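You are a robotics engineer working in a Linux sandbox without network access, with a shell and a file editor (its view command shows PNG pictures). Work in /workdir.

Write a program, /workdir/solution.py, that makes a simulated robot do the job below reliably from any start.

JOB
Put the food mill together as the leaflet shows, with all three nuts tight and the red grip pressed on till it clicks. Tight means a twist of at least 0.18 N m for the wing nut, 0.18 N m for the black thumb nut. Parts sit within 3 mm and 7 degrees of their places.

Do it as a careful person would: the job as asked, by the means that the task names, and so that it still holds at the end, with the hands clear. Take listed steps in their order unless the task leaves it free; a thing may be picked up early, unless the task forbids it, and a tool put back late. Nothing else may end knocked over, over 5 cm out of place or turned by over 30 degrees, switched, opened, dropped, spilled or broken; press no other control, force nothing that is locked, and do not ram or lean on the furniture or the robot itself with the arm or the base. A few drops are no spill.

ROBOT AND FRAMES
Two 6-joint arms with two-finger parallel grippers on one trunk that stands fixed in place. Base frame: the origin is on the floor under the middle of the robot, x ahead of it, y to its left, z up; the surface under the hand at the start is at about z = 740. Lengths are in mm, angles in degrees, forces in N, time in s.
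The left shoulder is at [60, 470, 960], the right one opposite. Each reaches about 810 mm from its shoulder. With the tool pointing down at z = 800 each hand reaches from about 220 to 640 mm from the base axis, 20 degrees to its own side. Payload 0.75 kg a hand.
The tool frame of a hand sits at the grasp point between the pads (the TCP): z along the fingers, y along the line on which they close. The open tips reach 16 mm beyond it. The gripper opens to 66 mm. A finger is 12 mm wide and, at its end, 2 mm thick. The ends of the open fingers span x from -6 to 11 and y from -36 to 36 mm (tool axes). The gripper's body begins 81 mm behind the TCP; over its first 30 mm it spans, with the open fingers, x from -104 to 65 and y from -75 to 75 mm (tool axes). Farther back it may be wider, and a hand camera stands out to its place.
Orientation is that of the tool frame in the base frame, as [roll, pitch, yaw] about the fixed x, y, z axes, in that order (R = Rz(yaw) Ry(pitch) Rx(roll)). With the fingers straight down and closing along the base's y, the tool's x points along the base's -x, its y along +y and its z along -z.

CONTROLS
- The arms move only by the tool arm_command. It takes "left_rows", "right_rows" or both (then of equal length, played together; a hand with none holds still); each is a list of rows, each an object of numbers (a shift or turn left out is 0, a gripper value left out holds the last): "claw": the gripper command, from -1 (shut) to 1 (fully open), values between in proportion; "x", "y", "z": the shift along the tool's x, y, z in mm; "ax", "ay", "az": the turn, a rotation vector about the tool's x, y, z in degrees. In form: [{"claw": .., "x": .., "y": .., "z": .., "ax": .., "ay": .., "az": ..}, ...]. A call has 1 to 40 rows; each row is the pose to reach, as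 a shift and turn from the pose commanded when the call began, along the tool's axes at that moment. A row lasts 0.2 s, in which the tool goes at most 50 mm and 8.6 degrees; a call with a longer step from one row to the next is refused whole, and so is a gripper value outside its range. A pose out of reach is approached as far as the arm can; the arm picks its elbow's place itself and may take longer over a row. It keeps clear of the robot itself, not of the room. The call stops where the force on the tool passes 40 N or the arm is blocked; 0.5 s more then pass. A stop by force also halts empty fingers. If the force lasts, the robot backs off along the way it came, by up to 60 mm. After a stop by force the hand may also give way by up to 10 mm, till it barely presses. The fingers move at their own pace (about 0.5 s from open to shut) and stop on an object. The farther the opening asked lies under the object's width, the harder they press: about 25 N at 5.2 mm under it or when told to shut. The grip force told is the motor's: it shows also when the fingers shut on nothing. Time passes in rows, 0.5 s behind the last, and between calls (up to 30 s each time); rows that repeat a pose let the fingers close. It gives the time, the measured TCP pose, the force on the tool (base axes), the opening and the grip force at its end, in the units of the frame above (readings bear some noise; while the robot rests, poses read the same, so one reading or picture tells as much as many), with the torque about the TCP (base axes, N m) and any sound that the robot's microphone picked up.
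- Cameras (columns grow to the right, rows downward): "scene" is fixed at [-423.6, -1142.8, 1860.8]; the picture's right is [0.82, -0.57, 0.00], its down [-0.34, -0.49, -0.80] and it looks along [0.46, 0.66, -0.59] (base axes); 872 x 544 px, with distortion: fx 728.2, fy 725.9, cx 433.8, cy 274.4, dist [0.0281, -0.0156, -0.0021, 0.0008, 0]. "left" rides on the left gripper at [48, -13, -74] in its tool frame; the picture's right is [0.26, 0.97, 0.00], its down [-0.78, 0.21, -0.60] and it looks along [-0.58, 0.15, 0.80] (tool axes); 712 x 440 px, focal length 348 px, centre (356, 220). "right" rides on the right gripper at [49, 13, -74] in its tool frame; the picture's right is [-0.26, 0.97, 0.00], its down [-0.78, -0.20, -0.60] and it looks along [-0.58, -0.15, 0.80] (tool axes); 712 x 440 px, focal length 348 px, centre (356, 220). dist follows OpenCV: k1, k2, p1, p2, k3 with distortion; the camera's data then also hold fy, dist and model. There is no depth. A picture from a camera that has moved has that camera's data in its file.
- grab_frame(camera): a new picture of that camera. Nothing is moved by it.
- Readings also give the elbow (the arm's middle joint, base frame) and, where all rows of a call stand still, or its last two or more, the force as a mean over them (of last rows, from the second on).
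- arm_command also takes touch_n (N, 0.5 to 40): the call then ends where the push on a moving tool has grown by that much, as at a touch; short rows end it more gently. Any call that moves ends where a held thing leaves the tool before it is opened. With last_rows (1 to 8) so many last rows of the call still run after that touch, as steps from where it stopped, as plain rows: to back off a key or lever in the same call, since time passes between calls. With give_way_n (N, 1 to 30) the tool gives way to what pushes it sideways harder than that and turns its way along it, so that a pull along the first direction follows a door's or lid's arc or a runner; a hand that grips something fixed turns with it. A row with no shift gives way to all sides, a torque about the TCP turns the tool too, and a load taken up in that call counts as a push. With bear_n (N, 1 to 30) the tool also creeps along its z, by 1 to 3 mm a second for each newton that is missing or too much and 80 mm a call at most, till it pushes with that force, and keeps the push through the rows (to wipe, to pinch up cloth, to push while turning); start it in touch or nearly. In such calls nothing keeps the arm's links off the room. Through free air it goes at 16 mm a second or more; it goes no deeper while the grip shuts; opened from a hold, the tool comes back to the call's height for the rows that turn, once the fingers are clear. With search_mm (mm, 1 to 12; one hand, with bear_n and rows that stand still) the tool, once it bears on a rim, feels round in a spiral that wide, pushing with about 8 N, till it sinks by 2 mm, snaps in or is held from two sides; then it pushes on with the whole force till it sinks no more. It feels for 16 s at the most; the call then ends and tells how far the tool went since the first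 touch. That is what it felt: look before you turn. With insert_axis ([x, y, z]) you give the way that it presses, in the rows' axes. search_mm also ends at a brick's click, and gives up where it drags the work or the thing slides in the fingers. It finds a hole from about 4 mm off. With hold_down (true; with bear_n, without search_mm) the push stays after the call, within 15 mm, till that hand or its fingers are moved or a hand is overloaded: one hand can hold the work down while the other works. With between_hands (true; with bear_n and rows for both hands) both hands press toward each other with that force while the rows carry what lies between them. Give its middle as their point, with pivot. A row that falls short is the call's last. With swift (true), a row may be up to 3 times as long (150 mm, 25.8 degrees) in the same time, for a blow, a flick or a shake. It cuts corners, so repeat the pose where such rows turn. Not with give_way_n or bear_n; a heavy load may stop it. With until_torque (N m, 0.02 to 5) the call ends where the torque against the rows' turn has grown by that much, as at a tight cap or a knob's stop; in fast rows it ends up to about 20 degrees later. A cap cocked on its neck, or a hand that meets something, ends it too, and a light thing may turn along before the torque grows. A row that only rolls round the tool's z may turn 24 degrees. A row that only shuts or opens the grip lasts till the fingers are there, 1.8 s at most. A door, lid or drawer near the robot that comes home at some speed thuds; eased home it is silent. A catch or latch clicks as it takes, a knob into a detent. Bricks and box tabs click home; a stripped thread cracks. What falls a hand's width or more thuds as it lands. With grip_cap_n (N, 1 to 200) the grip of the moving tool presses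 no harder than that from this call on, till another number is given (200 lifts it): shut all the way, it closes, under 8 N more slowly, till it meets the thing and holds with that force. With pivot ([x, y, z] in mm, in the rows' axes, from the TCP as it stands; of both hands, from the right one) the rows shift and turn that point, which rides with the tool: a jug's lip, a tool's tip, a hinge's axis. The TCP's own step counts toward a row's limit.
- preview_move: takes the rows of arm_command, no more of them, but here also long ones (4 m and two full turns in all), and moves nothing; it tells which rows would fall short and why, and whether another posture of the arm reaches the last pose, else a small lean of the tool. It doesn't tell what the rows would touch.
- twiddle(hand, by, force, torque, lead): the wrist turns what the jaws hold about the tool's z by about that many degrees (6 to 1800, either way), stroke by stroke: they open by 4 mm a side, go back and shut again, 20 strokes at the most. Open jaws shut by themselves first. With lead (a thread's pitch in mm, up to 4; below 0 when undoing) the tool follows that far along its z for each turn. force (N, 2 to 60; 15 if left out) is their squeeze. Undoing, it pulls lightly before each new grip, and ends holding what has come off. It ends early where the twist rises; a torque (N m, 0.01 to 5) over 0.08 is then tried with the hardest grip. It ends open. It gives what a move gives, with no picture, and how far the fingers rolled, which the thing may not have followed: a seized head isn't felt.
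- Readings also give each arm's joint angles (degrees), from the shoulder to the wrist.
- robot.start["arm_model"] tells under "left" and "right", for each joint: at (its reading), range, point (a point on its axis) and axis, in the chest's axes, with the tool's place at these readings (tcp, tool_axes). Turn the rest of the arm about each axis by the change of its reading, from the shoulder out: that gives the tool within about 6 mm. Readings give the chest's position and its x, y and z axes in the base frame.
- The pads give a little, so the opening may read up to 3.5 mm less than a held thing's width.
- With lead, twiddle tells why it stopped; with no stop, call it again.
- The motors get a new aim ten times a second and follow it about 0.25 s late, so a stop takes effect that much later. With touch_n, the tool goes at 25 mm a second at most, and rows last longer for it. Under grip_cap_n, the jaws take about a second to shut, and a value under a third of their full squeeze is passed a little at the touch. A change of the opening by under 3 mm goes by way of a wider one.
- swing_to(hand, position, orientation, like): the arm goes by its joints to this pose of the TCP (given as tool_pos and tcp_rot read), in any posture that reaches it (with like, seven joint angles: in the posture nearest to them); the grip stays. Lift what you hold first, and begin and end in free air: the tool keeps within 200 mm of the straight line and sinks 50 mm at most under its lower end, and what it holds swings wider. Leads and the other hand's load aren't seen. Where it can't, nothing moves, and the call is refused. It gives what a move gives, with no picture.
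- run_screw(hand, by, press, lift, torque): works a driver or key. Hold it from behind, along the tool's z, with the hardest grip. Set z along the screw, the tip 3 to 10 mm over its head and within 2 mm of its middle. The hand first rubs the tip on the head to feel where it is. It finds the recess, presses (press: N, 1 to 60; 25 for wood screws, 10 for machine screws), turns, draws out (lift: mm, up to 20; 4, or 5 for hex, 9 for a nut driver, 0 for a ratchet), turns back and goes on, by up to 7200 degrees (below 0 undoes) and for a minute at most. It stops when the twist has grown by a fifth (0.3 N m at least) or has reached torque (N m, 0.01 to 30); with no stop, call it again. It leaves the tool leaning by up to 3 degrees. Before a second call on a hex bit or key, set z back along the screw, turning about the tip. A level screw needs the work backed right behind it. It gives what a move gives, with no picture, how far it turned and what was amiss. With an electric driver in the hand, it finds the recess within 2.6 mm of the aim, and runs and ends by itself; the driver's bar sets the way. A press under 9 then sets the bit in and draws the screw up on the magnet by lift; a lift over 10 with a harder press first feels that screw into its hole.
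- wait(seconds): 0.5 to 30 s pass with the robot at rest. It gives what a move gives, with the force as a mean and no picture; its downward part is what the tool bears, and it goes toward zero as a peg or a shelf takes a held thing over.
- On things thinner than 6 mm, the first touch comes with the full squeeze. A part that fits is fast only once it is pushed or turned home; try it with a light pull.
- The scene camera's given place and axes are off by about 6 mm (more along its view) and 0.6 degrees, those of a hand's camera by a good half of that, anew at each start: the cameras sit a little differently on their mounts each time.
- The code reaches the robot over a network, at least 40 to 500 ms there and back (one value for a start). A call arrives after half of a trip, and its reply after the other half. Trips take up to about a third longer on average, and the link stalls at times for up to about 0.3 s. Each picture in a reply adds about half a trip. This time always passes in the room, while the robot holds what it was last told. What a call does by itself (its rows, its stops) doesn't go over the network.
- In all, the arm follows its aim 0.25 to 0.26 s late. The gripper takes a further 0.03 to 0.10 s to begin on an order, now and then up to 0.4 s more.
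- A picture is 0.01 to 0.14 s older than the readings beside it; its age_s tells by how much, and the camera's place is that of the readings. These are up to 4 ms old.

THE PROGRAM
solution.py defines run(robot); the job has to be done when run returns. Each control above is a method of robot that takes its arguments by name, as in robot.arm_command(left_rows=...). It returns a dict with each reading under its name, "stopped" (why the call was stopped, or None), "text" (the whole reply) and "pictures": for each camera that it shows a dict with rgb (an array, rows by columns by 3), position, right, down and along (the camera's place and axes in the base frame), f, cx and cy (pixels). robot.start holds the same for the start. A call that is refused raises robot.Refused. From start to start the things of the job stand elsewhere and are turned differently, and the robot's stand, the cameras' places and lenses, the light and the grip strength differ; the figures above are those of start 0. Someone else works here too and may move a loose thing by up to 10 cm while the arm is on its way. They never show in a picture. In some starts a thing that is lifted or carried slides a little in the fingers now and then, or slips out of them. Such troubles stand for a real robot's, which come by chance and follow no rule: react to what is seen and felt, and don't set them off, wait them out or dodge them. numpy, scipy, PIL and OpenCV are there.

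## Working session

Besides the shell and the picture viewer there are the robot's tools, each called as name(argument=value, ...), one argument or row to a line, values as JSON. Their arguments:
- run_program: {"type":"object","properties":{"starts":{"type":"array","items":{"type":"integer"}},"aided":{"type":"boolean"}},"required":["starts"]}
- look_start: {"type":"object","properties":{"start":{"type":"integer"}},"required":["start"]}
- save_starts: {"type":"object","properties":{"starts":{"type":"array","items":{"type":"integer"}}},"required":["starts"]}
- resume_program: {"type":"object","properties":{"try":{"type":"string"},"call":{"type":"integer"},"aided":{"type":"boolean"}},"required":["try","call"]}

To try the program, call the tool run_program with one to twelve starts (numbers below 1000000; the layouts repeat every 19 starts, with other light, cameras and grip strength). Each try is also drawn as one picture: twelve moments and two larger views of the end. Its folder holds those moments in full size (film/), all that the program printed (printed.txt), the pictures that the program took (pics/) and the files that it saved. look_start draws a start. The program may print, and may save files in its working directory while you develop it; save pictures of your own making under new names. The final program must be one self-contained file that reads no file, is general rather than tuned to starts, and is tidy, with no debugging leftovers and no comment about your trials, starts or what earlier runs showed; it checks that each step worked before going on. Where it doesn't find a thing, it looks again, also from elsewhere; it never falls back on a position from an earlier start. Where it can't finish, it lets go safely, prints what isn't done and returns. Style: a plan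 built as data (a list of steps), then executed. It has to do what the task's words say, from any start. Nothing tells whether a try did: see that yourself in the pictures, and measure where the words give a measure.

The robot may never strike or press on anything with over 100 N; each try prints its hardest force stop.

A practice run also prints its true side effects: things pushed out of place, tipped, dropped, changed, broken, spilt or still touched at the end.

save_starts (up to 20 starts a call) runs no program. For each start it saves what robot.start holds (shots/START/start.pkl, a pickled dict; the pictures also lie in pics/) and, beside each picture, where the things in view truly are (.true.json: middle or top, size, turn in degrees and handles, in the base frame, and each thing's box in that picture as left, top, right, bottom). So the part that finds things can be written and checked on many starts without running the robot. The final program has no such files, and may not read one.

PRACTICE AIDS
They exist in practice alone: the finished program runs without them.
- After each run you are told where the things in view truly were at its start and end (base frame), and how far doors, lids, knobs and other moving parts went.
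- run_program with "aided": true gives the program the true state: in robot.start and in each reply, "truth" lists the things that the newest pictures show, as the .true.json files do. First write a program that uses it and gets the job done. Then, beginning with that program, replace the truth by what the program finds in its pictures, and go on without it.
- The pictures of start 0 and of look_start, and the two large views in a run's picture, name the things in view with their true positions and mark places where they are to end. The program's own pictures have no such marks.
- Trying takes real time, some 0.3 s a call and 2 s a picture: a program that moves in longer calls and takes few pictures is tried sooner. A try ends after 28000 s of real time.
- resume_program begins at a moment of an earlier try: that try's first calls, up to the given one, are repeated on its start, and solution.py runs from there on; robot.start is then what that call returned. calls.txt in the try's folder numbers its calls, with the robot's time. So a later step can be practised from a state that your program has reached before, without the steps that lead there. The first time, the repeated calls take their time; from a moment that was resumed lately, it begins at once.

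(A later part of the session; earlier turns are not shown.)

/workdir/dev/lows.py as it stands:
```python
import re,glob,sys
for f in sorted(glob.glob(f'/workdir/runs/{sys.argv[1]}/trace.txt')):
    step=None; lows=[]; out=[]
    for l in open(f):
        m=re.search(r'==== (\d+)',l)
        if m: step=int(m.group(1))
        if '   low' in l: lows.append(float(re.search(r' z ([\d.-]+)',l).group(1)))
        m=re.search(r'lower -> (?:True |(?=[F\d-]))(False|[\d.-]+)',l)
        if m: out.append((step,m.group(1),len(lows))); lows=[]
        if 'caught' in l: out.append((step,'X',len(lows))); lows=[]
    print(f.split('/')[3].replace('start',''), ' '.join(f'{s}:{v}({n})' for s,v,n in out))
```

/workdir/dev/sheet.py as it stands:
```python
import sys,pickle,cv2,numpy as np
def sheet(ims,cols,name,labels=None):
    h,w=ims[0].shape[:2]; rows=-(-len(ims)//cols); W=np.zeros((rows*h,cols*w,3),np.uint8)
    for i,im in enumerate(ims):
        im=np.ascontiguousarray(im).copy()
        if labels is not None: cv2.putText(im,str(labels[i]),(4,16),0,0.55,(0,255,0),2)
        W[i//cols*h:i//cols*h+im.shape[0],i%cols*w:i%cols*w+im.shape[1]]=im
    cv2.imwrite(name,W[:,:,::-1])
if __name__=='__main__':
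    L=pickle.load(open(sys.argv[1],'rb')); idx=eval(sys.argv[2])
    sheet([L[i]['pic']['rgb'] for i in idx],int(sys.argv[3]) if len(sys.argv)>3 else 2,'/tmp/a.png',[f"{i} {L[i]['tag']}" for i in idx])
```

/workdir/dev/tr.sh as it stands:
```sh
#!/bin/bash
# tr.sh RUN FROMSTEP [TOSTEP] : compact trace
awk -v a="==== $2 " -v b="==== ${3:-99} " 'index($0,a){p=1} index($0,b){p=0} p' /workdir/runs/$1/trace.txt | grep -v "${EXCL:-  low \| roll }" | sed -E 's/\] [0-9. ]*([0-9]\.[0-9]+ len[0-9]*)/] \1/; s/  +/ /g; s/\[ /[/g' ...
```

run_program(
  starts=[95,97,108,96,101,103,106,107,109,110,111,118],
  aided=true,
)

```text
start 95: the program ran to its end; ended at 1188 s after 572 calls; force stops 0; side effects: none; picture: runs/034_start95/film.png
truly, at the start (base frame, mm): food mill hopper middle [420.0, 100.0, 806.0], turned -93.0 degrees; sieve disc middle [290.0, 323.0, 758.0], turned 27.0 degrees; mill paddle middle [465.0, 413.0, 800.0], turned 11.0 degrees; spacer sleeve middle [352.0, 427.0, 770.0], turned 28.0 degrees; bridge bar middle [335.0, -300.0, 751.0], turned -55.0 degrees; mill crank middle [332.0, -113.0, 761.0], turned 148.0 degrees; wing nut middle [564.0, -270.0, 749.0], turned 145.0 degrees; black thumb nut middle [452.0, -165.0, 757.0], turned 29.0 degrees; red crank grip middle [538.0, -68.0, 768.0], turned 115.0 degrees; blue drying board middle [398.0, -162.0, 744.0], turned -89.0 degrees
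truly, at the end (base frame, mm): food mill hopper middle [418.0, 103.0, 806.0], turned -97.0 degrees; sieve disc middle [380.0, 108.0, 794.0], turned 2.0 degrees; mill paddle middle [380.0, 108.0, 838.0], turned -67.0 degrees; spacer sleeve middle [381.0, 108.0, 830.0], turned -32.0 degrees; bridge bar middle [380.0, 108.0, 856.0], turned 83.0 degrees; mill crank middle [350.0, 92.0, 876.0], turned -152.0 degrees; wing nut middle [367.0, 2.0, 868.0], turned 169.0 degrees; wing nut middle [393.0, 213.0, 868.0], turned 84.0 degrees; black thumb nut middle [380.0, 108.0, 887.0], turned -119.0 degrees; red crank grip middle [319.0, 76.0, 890.0], turned 136.0 degrees; blue drying board middle [406.0, 370.0, 753.0], turned -90.0 degrees
DONE 572 calls 1188 s, cpu 117

start 97: the program ran to its end; ended at 1172 s after 610 calls; force stops 0; side effects: none; picture: runs/034_start97/film.png
truly, at the start (base frame, mm): food mill hopper middle [400.0, 35.0, 806.0], turned 88.0 degrees; sieve disc middle [363.0, 384.0, 758.0], turned -118.0 degrees; mill paddle middle [538.0, 241.0, 800.0], turned 93.0 degrees; spacer sleeve middle [598.0, 76.0, 761.0], turned -167.0 degrees; bridge bar middle [486.0, -397.0, 744.0], turned 18.0 degrees; mill crank middle [418.0, -290.0, 761.0], turned 3.0 degrees; wing nut middle [431.0, -91.0, 746.0], turned 173.0 degrees; wing nut middle [368.0, -150.0, 757.0], turned 99.0 degrees; black thumb nut middle [376.0, -207.0, 757.0], turned 10.0 degrees; red crank grip middle [314.0, -307.0, 768.0], turned -173.0 degrees; blue drying board middle [448.0, -216.0, 744.0], turned -92.0 degrees; blue drying board middle [491.0, 322.0, 753.0], turned -79.0 degrees
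truly, at the end (base frame, mm): food mill hopper middle [321.0, 54.0, 806.0], turned 88.0 degrees; sieve disc middle [361.0, 53.0, 794.0], turned -162.0 degrees; mill paddle middle [361.0, 53.0, 838.0], turned -55.0 degrees; spacer sleeve middle [361.0, 53.0, 830.0], turned 36.0 degrees; bridge bar middle [360.0, 52.0, 856.0], turned -93.0 degrees; mill crank middle [382.0, 28.0, 876.0], turned -50.0 degrees; wing nut middle [355.0, -54.0, 868.0], turned 150.0 degrees; wing nut middle [364.0, 158.0, 868.0], turned 30.0 degrees; black thumb nut middle [361.0, 53.0, 886.0], turned 113.0 degrees; red crank grip middle [404.0, 1.0, 891.0], turned -90.0 degrees; blue drying board middle [491.0, 322.0, 753.0], turned -79.0 degrees
set the crank on the square: the crank does not sit in its place
DONE 610 calls 1172 s, cpu 124

start 108: the program ran to its end; ended at 1269 s after 572 calls; force stops 0; side effects: none; picture: runs/034_start108/film.png
truly, at the start (base frame, mm): food mill hopper middle [460.0, 8.0, 806.0], turned -95.0 degrees; sieve disc middle [280.0, 225.0, 758.0], turned -69.0 degrees; mill paddle middle [376.0, 414.0, 792.0], turned -151.0 degrees; spacer sleeve middle [548.0, 336.0, 770.0], turned 113.0 degrees; bridge bar middle [536.0, -440.0, 744.0], turned 24.0 degrees; mill crank middle [279.0, 2.0, 752.0], turned 103.0 degrees; wing nut middle [393.0, -277.0, 757.0], turned -59.0 degrees; wing nut middle [651.0, -314.0, 748.0], turned -83.0 degrees; black thumb nut middle [648.0, -256.0, 748.0], turned -58.0 degrees; red crank grip middle [270.0, -131.0, 759.0], turned 17.0 degrees; blue drying board middle [443.0, 269.0, 753.0], turned -92.0 degrees; blue drying board middle [456.0, -270.0, 744.0], turned -90.0 degrees
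truly, at the end (base frame, mm): food mill hopper middle [421.0, 35.0, 806.0], turned -99.0 degrees; sieve disc middle [383.0, 43.0, 794.0], turned -30.0 degrees; mill paddle middle [382.0, 43.0, 838.0], turned 25.0 degrees; spacer sleeve middle [382.0, 43.0, 830.0], turned -56.0 degrees; bridge bar middle [383.0, 42.0, 856.0], turned 81.0 degrees; mill crank middle [399.0, 13.0, 876.0], turned -60.0 degrees; wing nut middle [398.0, 146.0, 868.0], turned -158.0 degrees; wing nut middle [366.0, -63.0, 868.0], turned -126.0 degrees; black thumb nut middle [383.0, 42.0, 887.0], turned -95.0 degrees; red crank grip middle [417.0, -17.0, 890.0], turned -30.0 degrees; blue drying board middle [443.0, 269.0, 753.0], turned -92.0 degrees; blue drying board middle [456.0, -269.0, 744.0], turned -90.0 degrees
DONE 572 calls 1269 s, cpu 117

start 96: the program ran to its end; ended at 1217 s after 599 calls; force stops 0; side effects: none; picture: runs/034_start96/film.png
truly, at the start (base frame, mm): food mill hopper middle [483.0, 18.0, 806.0], turned -86.0 degrees; sieve disc middle [318.0, 280.0, 758.0], turned 105.0 degrees; mill paddle middle [602.0, 234.0, 800.0], turned -50.0 degrees; spacer sleeve middle [426.0, 402.0, 751.0], turned 2.0 degrees; bridge bar middle [489.0, -478.0, 744.0], turned -4.0 degrees; mill crank middle [312.0, -192.0, 761.0], turned -151.0 degrees; wing nut middle [494.0, -152.0, 752.0], turned 91.0 degrees; wing nut middle [492.0, -254.0, 757.0], turned 166.0 degrees; black thumb nut middle [280.0, -54.0, 748.0], turned 17.0 degrees; red crank grip middle [436.0, -267.0, 768.0], turned 95.0 degrees; blue drying board middle [463.0, -266.0, 744.0], turned -88.0 degrees; blue drying board middle [456.0, 270.0, 753.0], turned -90.0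 degrees
truly, at the end (base frame, mm): food mill hopper middle [439.0, 32.0, 806.0], turned -91.0 degrees; sieve disc middle [402.0, 32.0, 794.0], turned 89.0 degrees; mill paddle middle [401.0, 33.0, 838.0], turned -3.0 degrees; spacer sleeve middle [401.0, 32.0, 830.0], turned -8.0 degrees; bridge bar middle [400.0, 33.0, 856.0], turned -90.0 degrees; mill crank middle [366.0, 31.0, 875.0], turned -178.0 degrees; wing nut middle [401.0, 138.0, 868.0], turned 19.0 degrees; wing nut middle [399.0, -74.0, 868.0], turned 167.0 degrees; black thumb nut middle [399.0, 32.0, 887.0], turned 152.0 degrees; red crank grip middle [331.0, 30.0, 889.0], turned 128.0 degrees; blue drying board middle [456.0, 270.0, 753.0], turned -90.0 degrees; blue drying board middle [464.0, -266.0, 744.0], turned -88.0 degrees
DONE 599 calls 1216 s, cpu 115

start 101: the program ran to its end; ended at 1204 s after 562 calls; force stops 0; side effects: none; picture: runs/034_start101/film.png
truly, at the start (base frame, mm): food mill hopper middle [409.0, 0.0, 806.0], turned 94.0 degrees; sieve disc middle [340.0, 241.0, 758.0], turned 90.0 degrees; mill paddle middle [390.0, 465.0, 791.0], turned -67.0 degrees; spacer sleeve middle [345.0, 319.0, 770.0], turned 145.0 degrees; bridge bar middle [635.0, -336.0, 751.0], turned -160.0 degrees; mill crank middle [612.0, -196.0, 761.0], turned -26.0 degrees; wing nut middle [296.0, -152.0, 746.0], turned 31.0 degrees; wing nut middle [341.0, -430.0, 748.0], turned -112.0 degrees; black thumb nut middle [463.0, -204.0, 757.0], turned 36.0 degrees; red crank grip middle [606.0, -87.0, 759.0], turned -152.0 degrees; blue drying board middle [456.0, -270.0, 744.0], turned -90.0 degrees; blue drying board middle [496.0, 264.0, 753.0], turned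 -90.0 degrees
truly, at the end (base frame, mm): food mill hopper middle [337.0, 22.0, 806.0], turned 93.0 degrees; sieve disc middle [375.0, 25.0, 794.0], turned 68.0 degrees; mill paddle middle [376.0, 24.0, 838.0], turned 131.0 degrees; spacer sleeve middle [376.0, 24.0, 830.0], turned -54.0 degrees; bridge bar middle [375.0, 25.0, 856.0], turned -87.0 degrees; mill crank middle [401.0, 0.0, 875.0], turned -44.0 degrees; wing nut middle [381.0, -82.0, 868.0], turned -11.0 degrees; wing nut middle [370.0, 130.0, 868.0], turned 2.0 degrees; black thumb nut middle [377.0, 23.0, 887.0], turned -163.0 degrees; red crank grip middle [426.0, -24.0, 889.0], turned -137.0 degrees; blue drying board middle [456.0, -271.0, 744.0], turned -90.0 degrees
DONE 562 calls 1204 s, cpu 119

start 103: the program ran to its end; ended at 1247 s after 567 calls; force stops 0; side effects: none; picture: runs/034_start103/film.png
truly, at the start (base frame, mm): food mill hopper middle [476.0, 0.0, 806.0], turned -90.0 degrees; sieve disc middle [448.0, 216.0, 758.0], turned -79.0 degrees; mill paddle middle [355.0, 384.0, 792.0], turned -149.0 degrees; spacer sleeve middle [486.0, 338.0, 770.0], turned -85.0 degrees; bridge bar middle [406.0, -408.0, 749.0], turned 15.0 degrees; mill crank middle [291.0, -189.0, 759.0], turned -64.0 degrees; wing nut middle [296.0, -103.0, 748.0], turned -7.0 degrees; wing nut middle [507.0, -143.0, 748.0], turned -169.0 degrees; black thumb nut middle [650.0, -215.0, 748.0], turned 160.0 degrees; red crank grip middle [601.0, -333.0, 768.0], turned 167.0 degrees; blue drying board middle [467.0, 265.0, 753.0], turned -82.0 degrees; blue drying board middle [456.0, -270.0, 744.0], turned -90.0 degrees
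truly, at the end (base frame, mm): food mill hopper middle [407.0, 25.0, 806.0], turned -96.0 degrees; sieve disc middle [368.0, 30.0, 794.0], turned -116.0 degrees; mill paddle middle [367.0, 30.0, 838.0], turned -60.0 degrees; spacer sleeve middle [368.0, 29.0, 830.0], turned 35.0 degrees; bridge bar middle [368.0, 29.0, 856.0], turned -96.0 degrees; mill crank middle [387.0, 2.0, 876.0], turned -55.0 degrees; wing nut middle [380.0, 134.0, 868.0], turned -65.0 degrees; wing nut middle [358.0, -77.0, 868.0], turned -177.0 degrees; black thumb nut middle [368.0, 29.0, 886.0], turned -53.0 degrees; red crank grip middle [407.0, -26.0, 891.0], turned -161.0 degrees; blue drying board middle [456.0, -270.0, 744.0], turned -90.0 degrees; blue drying board middle [467.0, 264.0, 753.0], turned -82.0 degrees
DONE 567 calls 1247 s, cpu 119

start 106: the program ran to its end; ended at 1320 s after 664 calls; force stops 0; side effects: none; picture: runs/034_start106/film.png
truly, at the start (base frame, mm): food mill hopper middle [514.0, 89.0, 806.0], turned 180.0 degrees; sieve disc middle [381.0, 422.0, 758.0], turned 146.0 degrees; mill paddle middle [606.0, 292.0, 800.0], turned -85.0 degrees; spacer sleeve middle [504.0, 543.0, 761.0], turned 112.0 degrees; bridge bar middle [395.0, -260.0, 753.0], turned 24.0 degrees; mill crank middle [609.0, -191.0, 761.0], turned 81.0 degrees; wing nut middle [294.0, -35.0, 748.0], turned -155.0 degrees; wing nut middle [404.0, -103.0, 757.0], turned 132.0 degrees; black thumb nut middle [581.0, -329.0, 748.0], turned -102.0 degrees; red crank grip middle [325.0, -96.0, 768.0], turned -128.0 degrees; blue drying board middle [456.0, -170.0, 744.0], turned -90.0 degrees
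truly, at the end (base frame, mm): food mill hopper middle [413.0, 79.0, 806.0], turned -132.0 degrees; sieve disc middle [384.0, 107.0, 794.0], turned 152.0 degrees; mill paddle middle [384.0, 105.0, 838.0], turned 22.0 degrees; spacer sleeve middle [384.0, 105.0, 830.0], turned -42.0 degrees; bridge bar middle [384.0, 106.0, 856.0], turned -132.0 degrees; mill crank middle [400.0, 74.0, 875.0], turned -63.0 degrees; wing nut middle [455.0, 184.0, 868.0], turned -109.0 degrees; wing nut middle [313.0, 27.0, 868.0], turned 20.0 degrees; black thumb nut middle [385.0, 104.0, 887.0], turned 6.0 degrees; red crank grip middle [416.0, 43.0, 889.0], turned -131.0 degrees; blue drying board middle [456.0, 370.0, 753.0], turned -90.0 degrees
lay the disc in the hopper: the disc did not go on to its seat
DONE 664 calls 1320 s, cpu 128

start 107: the program ran to its end; ended at 1787 s after 908 calls; force stops 2, the hardest at 50 N; side effects: none; picture: runs/034_start107/film.png
truly, at the start (base frame, mm): food mill hopper middle [439.0, 154.0, 806.0], turned -92.0 degrees; sieve disc middle [314.0, 368.0, 758.0], turned 9.0 degrees; mill paddle middle [565.0, 440.0, 800.0], turned 32.0 degrees; spacer sleeve middle [421.0, 452.0, 770.0], turned 13.0 degrees; bridge bar middle [423.0, -270.0, 750.0], turned -111.0 degrees; mill crank middle [408.0, -3.0, 759.0], turned -168.0 degrees; wing nut middle [486.0, -64.0, 757.0], turned -93.0 degrees; wing nut middle [589.0, -190.0, 757.0], turned -77.0 degrees; black thumb nut middle [280.0, -19.0, 748.0], turned -109.0 degrees; red crank grip middle [283.0, -96.0, 759.0], turned -37.0 degrees; blue drying board middle [472.0, -118.0, 744.0], turned -93.0 degrees; blue drying board middle [457.0, 417.0, 753.0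], turned -95.0 degrees
truly, at the end (base frame, mm): food mill hopper middle [461.0, 193.0, 806.0], turned -80.0 degrees; sieve disc middle [422.0, 186.0, 794.0], turned -14.0 degrees; mill paddle middle [423.0, 186.0, 838.0], turned 164.0 degrees; spacer sleeve middle [423.0, 186.0, 830.0], turned 106.0 degrees; bridge bar middle [423.0, 186.0, 856.0], turned 100.0 degrees; mill crank middle [458.0, 179.0, 875.0], turned -10.0 degrees; wing nut middle [405.0, 290.0, 868.0], turned -129.0 degrees; wing nut middle [441.0, 81.0, 868.0], turned -50.0 degrees; black thumb nut middle [425.0, 185.0, 887.0], turned -66.0 degrees; red crank grip middle [492.0, 173.0, 888.0], turned 109.0 degrees; blue drying board middle [457.0, 418.0, 753.0], turned -95.0 degrees
stand the hopper within reach: the fingers did not shut on the crank as they should
screw on the second wing nut: a pose is out of the right arm's reach
screw on the second wing nut: a pose is out of the right arm's reach
press the grip on: the grip does not sit in its place
press the grip on: the grip did not click
while getting clear: the left arm stopped: stopped in row 11 (left hand): the force on the tool passed its limit at 50 N (the readings are from after the stop); the commanded pose is now the measured one
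while getting clear: the left arm stopped: stopped in row 5 (left hand): the force on the tool passed its limit at 40 N (the readings are from after the stop); the commanded pose is now the measured one
press the grip on: the grip is not to be seen
DONE 908 calls 1787 s, cpu 191

start 109: the program ran to its end; ended at 1337 s after 592 calls; force stops 0; side effects: none; picture: runs/034_start109/film.png
truly, at the start (base frame, mm): food mill hopper middle [445.0, 93.0, 806.0], turned -90.0 degrees; sieve disc middle [337.0, 364.0, 758.0], turned -94.0 degrees; mill paddle middle [586.0, 300.0, 800.0], turned -59.0 degrees; spacer sleeve middle [472.0, 446.0, 770.0], turned -39.0 degrees; bridge bar middle [619.0, -267.0, 753.0], turned 156.0 degrees; mill crank middle [321.0, -83.0, 759.0], turned -1.0 degrees; wing nut middle [369.0, -218.0, 757.0], turned 115.0 degrees; wing nut middle [552.0, -61.0, 752.0], turned 89.0 degrees; black thumb nut middle [515.0, -159.0, 757.0], turned 162.0 degrees; red crank grip middle [408.0, -108.0, 768.0], turned -169.0 degrees; blue drying board middle [461.0, 358.0, 753.0], turned -88.0 degrees; blue drying board middle [483.0, -173.0, 744.0], turned -91.0 degrees
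truly, at the end (base frame, mm): food mill hopper middle [402.0, 90.0, 806.0], turned -88.0 degrees; sieve disc middle [364.0, 90.0, 794.0], turned -119.0 degrees; mill paddle middle [364.0, 89.0, 838.0], turned 128.0 degrees; spacer sleeve middle [364.0, 89.0, 830.0], turned 97.0 degrees; bridge bar middle [364.0, 89.0, 856.0], turned -88.0 degrees; mill crank middle [388.0, 64.0, 875.0], turned -47.0 degrees; wing nut middle [360.0, 194.0, 868.0], turned 34.0 degrees; wing nut middle [367.0, -18.0, 868.0], turned 48.0 degrees; black thumb nut middle [365.0, 88.0, 887.0], turned -124.0 degrees; red crank grip middle [411.0, 38.0, 890.0], turned -175.0 degrees; blue drying board middle [461.0, 358.0, 753.0], turned -88.0 degrees
DONE 592 calls 1337 s, cpu 125

start 110: the program ran to its end; ended at 1379 s after 632 calls; force stops 0; side effects: none; picture: runs/034_start110/film.png
truly, at the start (base frame, mm): food mill hopper middle [476.0, 150.0, 806.0], turned -90.0 degrees; sieve disc middle [322.0, 369.0, 758.0], turned -149.0 degrees; mill paddle middle [573.0, 432.0, 800.0], turned 132.0 degrees; spacer sleeve middle [446.0, 292.0, 761.0], turned 89.0 degrees; bridge bar middle [549.0, -232.0, 752.0], turned -150.0 degrees; mill crank middle [541.0, -20.0, 761.0], turned 46.0 degrees; wing nut middle [401.0, -285.0, 748.0], turned -101.0 degrees; wing nut middle [331.0, -16.0, 757.0], turned -43.0 degrees; black thumb nut middle [378.0, -18.0, 757.0], turned -180.0 degrees; red crank grip middle [280.0, 48.0, 759.0], turned -133.0 degrees; blue drying board middle [456.0, -120.0, 744.0], turned -90.0 degrees; blue drying board middle [456.0, 420.0, 753.0], turned -90.0 degrees
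truly, at the end (base frame, mm): food mill hopper middle [394.0, 94.0, 806.0], turned -88.0 degrees; sieve disc middle [355.0, 94.0, 794.0], turned -176.0 degrees; mill paddle middle [355.0, 94.0, 838.0], turned -51.0 degrees; spacer sleeve middle [354.0, 94.0, 830.0], turned -99.0 degrees; bridge bar middle [355.0, 93.0, 856.0], turned -88.0 degrees; mill crank middle [378.0, 70.0, 876.0], turned -47.0 degrees; wing nut middle [351.0, 198.0, 868.0], turned 126.0 degrees; wing nut middle [358.0, -14.0, 868.0], turned 125.0 degrees; black thumb nut middle [355.0, 94.0, 886.0], turned 89.0 degrees; red crank grip middle [401.0, 44.0, 891.0], turned -172.0 degrees; blue drying board middle [456.0, 420.0, 753.0], turned -90.0 degrees
DONE 632 calls 1379 s, cpu 138

start 111: the program ran to its end; ended at 1199 s after 593 calls; force stops 0; side effects: none; picture: runs/034_start111/film.png
truly, at the start (base frame, mm): food mill hopper middle [526.0, 0.0, 806.0], turned -90.0 degrees; sieve disc middle [430.0, 192.0, 758.0], turned -14.0 degrees; mill paddle middle [532.0, 445.0, 791.0], turned 176.0 degrees; spacer sleeve middle [605.0, 351.0, 770.0], turned -106.0 degrees; bridge bar middle [520.0, -337.0, 753.0], turned -3.0 degrees; mill crank middle [551.0, -237.0, 761.0], turned -91.0 degrees; wing nut middle [364.0, -55.0, 748.0], turned 100.0 degrees; wing nut middle [669.0, -185.0, 757.0], turned -85.0 degrees; black thumb nut middle [590.0, -456.0, 748.0], turned 14.0 degrees; red crank grip middle [413.0, -260.0, 768.0], turned 120.0 degrees; blue drying board middle [506.0, 270.0, 753.0], turned -90.0 degrees
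truly, at the end (base frame, mm): food mill hopper middle [436.0, -35.0, 806.0], turned -91.0 degrees; sieve disc middle [399.0, -34.0, 794.0], turned 164.0 degrees; mill paddle middle [397.0, -34.0, 838.0], turned 92.0 degrees; spacer sleeve middle [397.0, -35.0, 830.0], turned 151.0 degrees; bridge bar middle [398.0, -34.0, 856.0], turned 89.0 degrees; mill crank middle [363.0, -39.0, 875.0], turned -173.0 degrees; wing nut middle [396.0, -140.0, 868.0], turned 46.0 degrees; wing nut middle [399.0, 72.0, 868.0], turned -118.0 degrees; black thumb nut middle [396.0, -35.0, 887.0], turned -38.0 degrees; red crank grip middle [328.0, -43.0, 889.0], turned 143.0 degrees
DONE 593 calls 1199 s, cpu 118

start 118: the program ran to its end; ended at 1281 s after 666 calls; force stops 0; side effects: none; picture: runs/034_start118/film.png
truly, at the start (base frame, mm): food mill hopper middle [521.0, 123.0, 806.0], turned 91.0 degrees; sieve disc middle [626.0, 444.0, 758.0], turned 107.0 degrees; mill paddle middle [480.0, 505.0, 793.0], turned -147.0 degrees; spacer sleeve middle [341.0, 267.0, 761.0], turned -11.0 degrees; bridge bar middle [519.0, -231.0, 753.0], turned -1.0 degrees; mill crank middle [509.0, -56.0, 761.0], turned -100.0 degrees; wing nut middle [395.0, -322.0, 748.0], turned 10.0 degrees; wing nut middle [601.0, -132.0, 757.0], turned -137.0 degrees; black thumb nut middle [578.0, -276.0, 754.0], turned -93.0 degrees; red crank grip middle [517.0, -327.0, 759.0], turned 37.0 degrees; blue drying board middle [520.0, -161.0, 744.0], turned -91.0 degrees; blue drying board middle [535.0, 369.0, 753.0], turned -92.0 degrees
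truly, at the end (base frame, mm): food mill hopper middle [366.0, 50.0, 806.0], turned 90.0 degrees; sieve disc middle [404.0, 51.0, 794.0], turned 44.0 degrees; mill paddle middle [405.0, 50.0, 838.0], turned -147.0 degrees; spacer sleeve middle [405.0, 50.0, 830.0], turned 64.0 degrees; bridge bar middle [405.0, 50.0, 856.0], turned 90.0 degrees; mill crank middle [426.0, 23.0, 875.0], turned -53.0 degrees; wing nut middle [405.0, 156.0, 868.0], turned 127.0 degrees; wing nut middle [406.0, -56.0, 868.0], turned -161.0 degrees; black thumb nut middle [406.0, 49.0, 887.0], turned -38.0 degrees; blue drying board middle [535.0, 369.0, 753.0], turned -92.0 degrees
DONE 666 calls 1280 s, cpu 120
```

View /workdir/runs/034_start118/film.png

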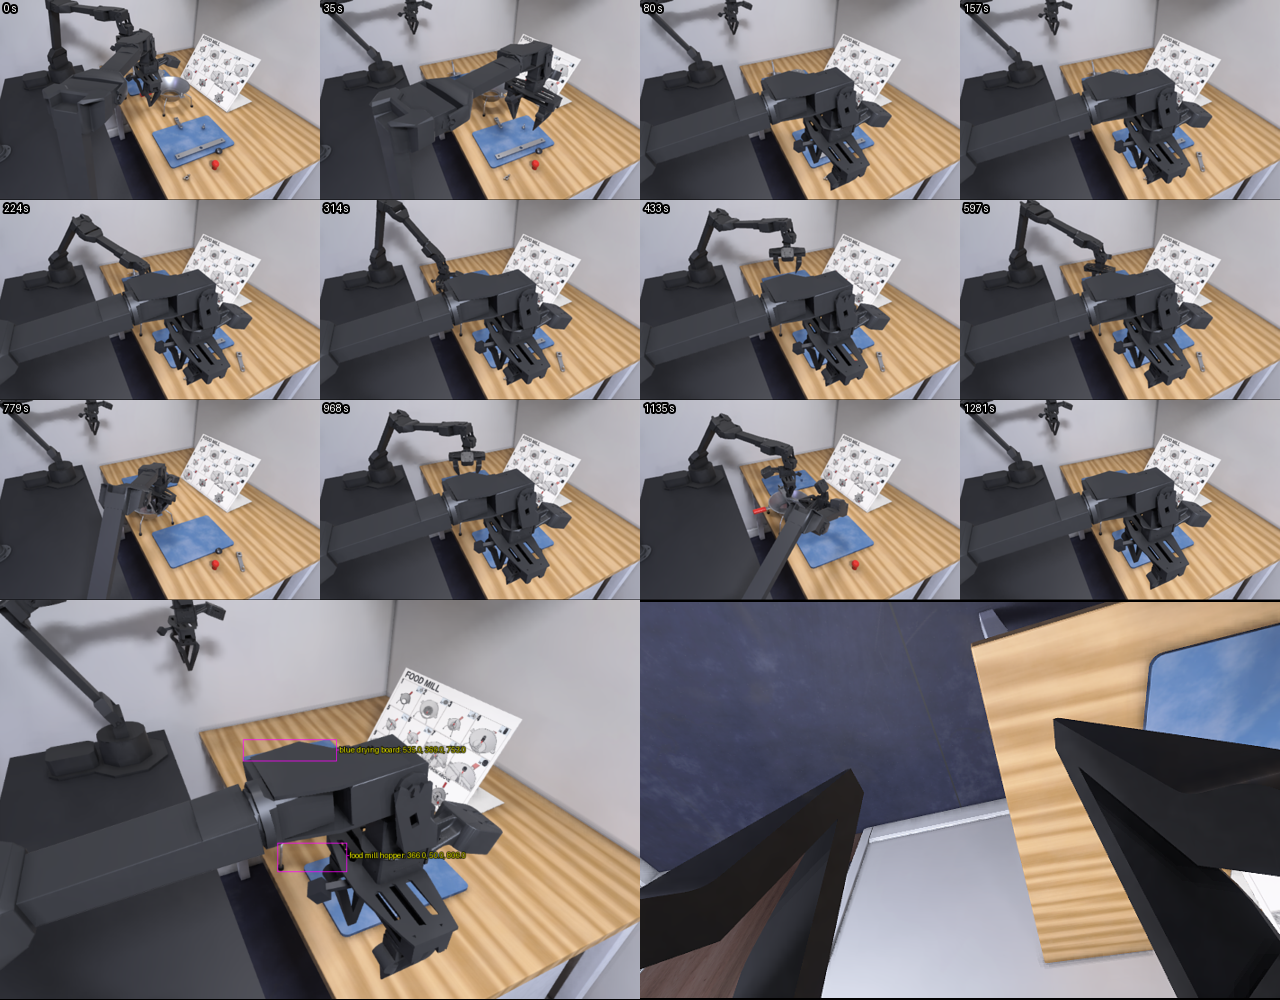

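```bash
cd /workdir; python dev/lows.py '034*'; dev/tr.sh '034*118' 11 | tail -12; dev/tr.sh '034*107' 11 | grep -v " press \[" | head -70
```

```text
034_101 2:-1.4(2) 3:-1.4(3) 4:-1.0(12) 5:-0.5(5) 7:-1.8(2) 8:0.0(2) 9:-2.0(4) 10:-0.5(2) 11:-1.4(5)
034_103 2:-0.3(2) 3:-0.8(3) 4:-1.2(10) 5:-1.1(5) 7:-1.9(2) 8:0.3(3) 9:-1.3(4) 10:0.1(2) 11:0.4(3)
034_106 2:-3.0(3) 2:-2.3(3) 2:-0.4(2) 3:-1.1(3) 4:-0.9(10) 5:-0.3(5) 7:-0.1(2) 8:0.4(4) 9:-0.0(4) 10:-0.5(6) 11:0.4(3)
034_107 2:0.3(2) 3:-0.8(3) 4:-0.9(10) 5:-0.4(25) 7:-0.3(3) 8:-0.1(4) 9:-0.9(4) 10:0.9(14) 11:-1.2(3) 11:-0.8(3) 11:-0.6(3)
034_108 2:0.1(2) 3:-1.7(3) 4:-0.9(10) 5:-0.5(5) 7:-0.3(2) 8:0.6(3) 9:0.0(4) 10:-1.2(2) 11:-0.5(4)
034_109 2:0.1(2) 3:-1.9(3) 4:-0.4(11) 5:-0.3(17) 7:0.4(2) 8:-0.7(2) 9:-0.6(4) 10:-0.4(2) 11:-2.1(3)
034_110 2:-0.2(2) 3:-0.8(3) 4:-1.1(11) 5:-2.5(8) 7:0.5(3) 8:-0.0(2) 9:-1.0(4) 10:0.2(2) 11:-1.0(4)
034_111 2:-0.5(3) 3:-0.8(3) 4:-1.4(10) 5:-1.1(5) 7:0.7(7) 8:0.3(2) 9:-0.2(4) 10:-0.4(2) 11:-1.7(3)
034_118 2:-0.8(2) 3:-1.4(3) 4:-0.8(10) 5:-0.2(15) 7:1.0(8) 8:0.3(2) 9:-0.9(4) 10:-0.4(2) 11:-1.7(3)
034_95 2:-0.8(2) 3:-0.2(3) 4:-0.8(10) 5:-0.1(7) 7:0.5(4) 8:-0.1(2) 9:-1.4(6) 10:-0.2(2) 11:0.1(3)
034_96 2:-0.2(2) 3:-1.0(3) 4:-1.5(10) 5:-0.3(18) 7:0.8(2) 8:0.2(2) 9:-2.2(6) 10:0.2(2) 11:-2.9(3)
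034_97 2:-0.3(2) 3:-1.5(3) 4:-1.6(10) 5:0.1(8) 7:0.6(2) 8:0.3(2) 9:-1.4(4) 10:-0.2(2) 11:-0.2(3)
[649 1251s] track True [-0.3 -0.4 0.2 -0. -0.1 -0. ] z1.1 best 0.64 first 0.63 len1130
[649 1251s] on mill crank [0.4 -0. 0. 0. -0. -0.4] best 0.47 len910
[653 1256s] settle [-0.4 -0. -1.3]
[656 1260s] heard: snap
[656 1260s] lower -> True -1.7 F [-1.7 -3. 6.6]
[657 1260s] grip o26.4 [-0. -0. 0. -0.1 0. 0.1] best 0.67 first 0.65 len512
[657 1260s] on mill crank [1.4 -0.2 0. 0. -0. -0.1] best 0.52 len786
[657 1260s] let go grip [446.6 -3.9 871.9] t0
[664 1272s] mill True [-0.5 -0.9 0.2 -0.5 0.2 0. ] 0.71 len3452
[664 1272s] on mill crank [-0.5 -0.9 0. 0. 0. 0.9] best 0.48 len694
[664 1272s] inspect grip [0.3 0.1 -1.1 0.5 1.1 118.5] 0.72 len616 | true-off [0.7 1.3 2.1] tilt 2 z [870.0, 909.0]
[664 1272s] ==== 12 take the hands away (cpu 119)
[675 1415s] ==== 11 press the grip on (cpu 150)
[681 1432s] locate grip [282.4 -96.8 740.8] t0 [-0.8 -1.4 0.6 0.1 0.9 -1.6] 0.64 len806 | true-off [-0.6 -1.1 0.9] tilt 0 z [740.0, 778.0]
[681 1432s] take grip left cost 0.5 hold 27 tilt 14->14 open 43/43 to [384.3 55.8 873.7] t0
[687 1447s] settle [-0.8 0.2 -1.1]
[690 1450s] grip o26.5 [-0.4 -0.1 -0.1 0. 0.1 0. ] best 0.68 first 0.67 len508
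[693 1455s] grip o26.5 [0.3 0. -0.2 0. -1.4 -0. ] best 0.68 first 0.68 len501
[693 1455s] track True [0.2 -0.3 1. -0.1 0.1 0.1] z2.5 best 0.70 first 0.70 len1366
[693 1455s] on mill crank [-0.2 0.5 0. -0. -0. -0.1] best 0.58 len365
[696 1458s] grip o26.5 [0.1 0. -0.1 0. 0. -0. ] best 0.66 first 0.65 len502
[696 1458s] track True [-0.1 0.9 -0.2 0. 0. -0.1] z2.3 best 0.68 first 0.68 len1568
[696 1458s] on mill crank [-0.1 0.4 0. -0. -0. -0.3] best 0.60 len340
[697 1460s] settle [-0.4 0.4 -0.5]
[700 1463s] lower -> True -1.2 F [1.9 -2.3 4.4]
[701 1463s] grip o26.5 [0.1 -0.1 -0.1 0.2 0.1 -0. ] best 0.68 first 0.62 len440
[701 1463s] on mill crank [-0.6 -0.4 0. 0. 0. 0.9] best 0.50 len331
[704 1466s] heard: snap
[704 1466s] let go grip [384.7 55.4 871.4] t1
[711 1478s] mill True [1.2 -1.1 -1.1 -0.2 -0.5 -0.2] 0.67 len3690
[711 1478s] on mill crank [0.1 1.2 -0. 0. 0. 0.2] best 0.42 len687
[711 1478s] inspect grip [4.5 -1.5 -1.9 -1.1 0. 73.9] 0.68 len581 | true-off [0.5 -0.2 2.2] tilt 2 z [869.0, 908.0]
[711 1478s] TROUBLE Trouble('the grip does not sit in its place') <put_on:2123 <carry_out:2261
[715 1487s] mill True [-0.2 0.4 0.4 -0.2 0.2 0.1] 0.68 len3733
[715 1487s] on mill crank [0.2 -0. -0. 0. 0. 0. ] best 0.39 len736
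[715 1487s] inspect grip [4.1 -1.4 -3.3 0.1 0.2 73.5] 0.73 len568 | true-off [1.1 0.4 1.2] tilt 2 z [869.0, 908.0]
[720 1496s] locate grip [384.7 54.7 872.5] t2 [-1.1 0.4 1.4 1.7 1. 2.2] 0.60 len731 | true-off [0.5 -0.1 2.5] tilt 2 z [869.0, 908.0]
[720 1496s] take grip left cost 0.3 hold 27 tilt 7->7 open 43/43 to [384.6 58.5 874.3] t0
[729 1511s] settle [-0.5 -0.3 0.5]
[731 1514s] heard: pop
[732 1514s] grip o28.2 [-0.1 -0.2 3.8 -1.6 -1.3 0.2] best 0.65 first 0.39 len480
[735 1519s] grip o26.5 [0.3 0.1 -0.3 -0. -1.1 0. ] best 0.67 first 0.66 len435
[735 1519s] track True [0.4 -2.7 -1.2 0.5 -0.1 0.1] z0.4 best 0.73 first 0.67 len1509
[735 1519s] on mill crank [0. -1.6 -0. 0. -0. 0.2] best 0.65 len419
[738 1522s] grip o26.5 [-0.1 -0. 0.2 -0.1 0.2 0. ] best 0.69 first 0.69 len436
[738 1522s] track True [-0. 0.2 0.9 0.1 0.1 -0. ] z1.3 best 0.72 first 0.71 len1765
[738 1522s] on mill crank [0.3 -0.1 -0. -0. 0. -0. ] best 0.66 len343
[745 1529s] settle [-0.5 0.2 0.6]
[748 1532s] lower -> True -0.8 F [1.2 -0.4 5.3]
[749 1532s] grip o26.5 [-0.1 -0. 0.2 0.4 0.1 -0. ] best 0.68 first 0.67 len374
[749 1532s] on mill crank [0.5 0.4 -0. -0. 0. -0.2] best 0.61 len329
[785 1569s] TROUBLE Trouble('the grip did not click') <press:1924 <insert:1962 <put_on:2121 <carry_out:2261
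[789 1578s] STOP stopped in row 11 (left hand): the force on the tool passed its limit at 50 N (the readings are from after the stop); the commanded pose is now the me
[789 1578s] heard: pop
[789 1578s] TROUBLE Trouble('the left arm stopped: stopped in row 11 (left hand): the force on the tool passed its limit at 50 N (the readings are from after the stop); the co
[792 1583s] STOP stopped in row 5 (left hand): the force on the tool passed its limit at 40 N (the readings are from after the stop); the commanded pose is now the mea
[792 1583s] TROUBLE Trouble('the left arm stopped: stopped in row 5 (left hand): the force on the tool passed its limit at 40 N (the readings are from after the stop); the com
[797 1591s] mill False [0. 0. 0. 0. 0. 0.] 0.07 len3323
[797 1591s] SEEK hopper
[801 1599s] mill False [0. 0. 0. 0. 0. 0.] 0.10 len4065
[801 1599s] mill True [-0. 0. -0. -0. -0. -0.1] 0.74 len2679
[805 1608s] mill True [0.1 -0.5 0.7 -0.3 0.1 -0.1] 0.61 len4105
[805 1608s] on mill crank [-1. -0.6 0. 0.1 0.3 32.7] best 0.35 len1057
[805 1608s] SEARCH grip
[809 1616s] found [('grip', None)]
[834 1660s] mill True [-0.1 0.6 -0.3 0.3 -0.3 0.1] 0.73 len7751
[834 1660s] found [('grip', None)]
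[862 1709s] mill True [0. -0. -0. 0. -0. 0.] 0.73 len7754
[862 1709s] found [('grip', None)]
[862 1709s] TROUBLE Trouble('the grip is not to be seen') <search:1365 <w:2336 <locate:1371 <w:2336 <choose_way:2082 <put_on:2119
[869 1728s] mill True [-0.2 0.9 -0.1 0.4 0.1 -0.2] 0.48 len3964
[869 1728s] on mill crank [0.2 0.4 0. -0. -0. 0.1] best 0.37 len1072
[869 1728s] inspect grip [2.5 0.1 -1.2 -0.3 1. 0.3] 0.68 len651 | true-off [0.7 -1.1 0.1] tilt 1 z [872.0, 910.0]
[873 1736s] locate grip [492.5 172.1 873.6] t1 [0.3 0.1 1.7 0. -0. 0.5] 0.55 len787 | true-off [1. -1. 1.7] tilt 1 z [872.0, 910.0]
[873 1736s] take grip left cost 0.3 hold 27 tilt 7->7 open 43/43 to [489.7 172.4 873.2] t0
[881 1748s] settle [-0.5 -0.1 -1. ]
[884 1751s] grip o26.2 [0.2 -0.1 -0.7 -0.3 -0.8 0. ] best 0.73 first 0.72 len450
[887 1754s] grip o26.2 [-0.2 -0. 0.2 0.2 0.4 -0. ] best 0.68 first 0.66 len456
[887 1754s] track True [0. -0.4 0.7 -0.3 0.1 0.4] z1.4 best 0.72 first 0.71 len1507
[887 1754s] on mill crank [1. -0.1 -0. 0. 0. 0.2] best 0.59 len418
[890 1758s] grip o26.2 [0.1 -0.1 -0.1 0.1 0.1 -0. ] best 0.66 first 0.64 len457
[890 1758s] track True [0.1 0.4 0.2 -0.1 0. 0. ] z1.5 best 0.72 first 0.72 len1702
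```

```bash
cd /workdir; export OMP_NUM_THREADS=1; EXCL=XXX dev/tr.sh '034*107' 11 | awk -F'[][ ]+' '($2>=697 && $2<=704) || ($2>=745 && $2<=792)' | cut -c1-130; python dev/crop.py '034*107:711*,715*:crank' '034*107:732,749,797*:crank' 130
```

```text
[697 1460s] settle [-0.4 0.4 -0.5]
[698 1461s] low [0.2 -1.2 1.2 -0.4 -0.2 0.3] z 146.7 F [3.3 -2.5 4.9]
[699 1462s] low [-0.1 -0.4 0.3 -0.1 -0.1 -0. ] z 136.7 F [1.7 -2.2 3.9]
[700 1463s] low [0.1 -0.6 1.3 -0.2 -0.2 -0. ] z 133.2 F [1.9 -2.3 4.4]
[700 1463s] lower -> True -1.2 F [1.9 -2.3 4.4]
[701 1463s] grip o26.5 [0.1 -0.1 -0.1 0.2 0.1 -0. ] best 0.68 first 0.62 len440
[701 1463s] on mill crank [-0.6 -0.4 0. 0. 0. 0.9] best 0.50 len331
[702 1465s] press [384. 55.9 872.7] t0.6 o26.5 F [1.9 -1.6 5.3] [0.2 0.1 0. ]
[703 1466s] press [384.3 55.6 872.3] t0.6 o26.5 F [-0.7 -0.1 4.5] [0.2 0.1 -0. ]
[704 1466s] heard: snap
[704 1466s] press [384.7 55.4 871.4] t0.6 o26.5 F [2.4 -2.5 6.3] [0.3 0.2 -0. ]
[704 1466s] let go grip [384.7 55.4 871.4] t1
[745 1529s] settle [-0.5 0.2 0.6]
[746 1530s] low [0.1 0.3 -1.1 0.1 -0. 0.1] z 143.4 F [1.4 -3.7 3.9]
[747 1532s] low [-0.7 0.2 -0.3 -0. 0.2 0.2] z 135.2 F [2.6 -3.6 3.4]
[748 1532s] low [0.2 -0.6 1.7 -0.1 0. -0.3] z 132.7 F [1.2 -0.4 5.3]
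[748 1532s] lower -> True -0.8 F [1.2 -0.4 5.3]
[749 1532s] grip o26.5 [-0.1 -0. 0.2 0.4 0.1 -0. ] best 0.68 first 0.67 len374
[749 1532s] on mill crank [0.5 0.4 -0. -0. 0. -0.2] best 0.61 len329
[750 1534s] press [385.7 53.5 871.6] t0.6 o26.5 F [1.4 -3.3 5.5] [0.2 0.3 0.1]
[751 1535s] press [385.9 53.3 871.4] t0.6 o26.5 F [1.8 -1.5 7.2] [0.2 0.2 -0. ]
[752 1536s] press [386. 53. 870.8] t0.5 o26.5 F [3.6 -5.7 9.9] [0.3 0.2 -0. ]
[753 1536s] press [386.2 52.8 870.7] t0.6 o26.5 F [2.8 -5.6 10. ] [0.2 0.2 0. ]
[754 1537s] press [386.3 52.7 870.5] t0.6 o26.5 F [4.1 -4. 12.2] [0.2 0.2 0. ]
[755 1538s] press [386.5 52.5 870.4] t0.6 o26.5 F [4. -4.8 15.5] [0.3 0.3 0. ]
[759 1543s] press [386.4 52.7 870.7] t0.7 o26.7 F [-2.2 1.8 0.2] [-0. -0.1 0. ]
[760 1544s] press [386.5 52.7 870.7] t0.7 o26.7 F [4.1 -4.3 2.5] [0.3 0.2 -0. ]
[761 1545s] press [386.6 52.6 870.6] t0.7 o26.7 F [4.5 -4.8 3.7] [0.3 0.2 -0. ]
[762 1546s] press [386.7 52.5 870.4] t0.7 o26.7 F [4. -4.6 4.9] [0.3 0.2 0. ]
[763 1547s] press [386.8 52.2 870.3] t0.8 o26.7 F [4.8 -5.3 7.3] [0.4 0.2 0. ]
[764 1548s] press [387. 52.2 870.2] t0.8 o26.7 F [4.6 -5.9 9.6] [0.4 0.2 0. ]
[765 1548s] press [387.1 52.1 870.1] t0.8 o26.7 F [4. -4.4 10.3] [0.4 0.2 0. ]
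[766 1549s] press [387.4 51.9 870. ] t1.0 o26.7 F [4. -2.9 12.2] [0.4 0.2 0. ]
[767 1550s] press [387.5 51.8 869.9] t1.0 o26.7 F [2.6 -3.4 12.2] [0.3 0.1 0. ]
[771 1555s] press [387.2 52. 870.2] t1.0 o26.8 F [2.6 -3.8 0.4] [0.2 0.1 -0. ]
[772 1556s] press [387.3 51.8 870.2] t1.0 o26.8 F [3.5 -4.6 2.4] [0.3 0.2 0. ]
[773 1557s] press [387.5 51.6 870. ] t1.1 o26.8 F [4. -5.1 3.2] [0.3 0.2 -0. ]
[774 1558s] press [387.6 51.5 869.9] t1.1 o26.8 F [3.7 -3.1 5.4] [0.3 0.2 -0. ]
[775 1559s] press [387.7 51.3 869.8] t1.2 o26.8 F [2.8 -3.6 6.6] [0.4 0.2 -0. ]
[776 1560s] press [387.8 51.2 869.7] t1.2 o26.8 F [2.8 -3.8 7.8] [0.3 0.2 -0. ]
[777 1560s] press [388. 51.1 869.6] t1.3 o26.8 F [4.1 -5.2 9.7] [0.4 0.1 -0. ]
[778 1561s] press [388.1 51. 869.5] t1.3 o26.8 F [1.7 -2.1 10.9] [0.3 0.2 -0. ]
[779 1562s] press [388.2 50.9 869.5] t1.4 o26.8 F [3.5 -3.8 12.3] [0.3 0.2 -0. ]
[780 1563s] press [388.4 50.8 869.5] t1.6 o26.8 F [3.6 -4.3 13.6] [0.4 0.2 -0. ]
[781 1564s] press [388.5 50.7 869.6] t1.7 o26.6 F [2.2 -3.4 14.1] [0.4 0.2 0. ]
[782 1565s] press [388.7 50.6 869.5] t1.8 o26.6 F [2.4 -3.1 14.4] [0.4 0.2 -0. ]
[785 1569s] TROUBLE Trouble('the grip did not click') <press:1924 <insert:1962 <put_on:2121 <carry_out:2261
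[789 1578s] STOP stopped in row 11 (left hand): the force on the tool passed its limit at 50 N (the readings are from after the st
[789 1578s] heard: pop
[789 1578s] TROUBLE Trouble('the left arm stopped: stopped in row 11 (left hand): the force on the tool passed its limit at 50 N (
[792 1583s] STOP stopped in row 5 (left hand): the force on the tool passed its limit at 40 N (the readings are from after the sto
[792 1583s] TROUBLE Trouble('the left arm stopped: stopped in row 5 (left hand): the force on the tool passed its limit at 40 N (t
```

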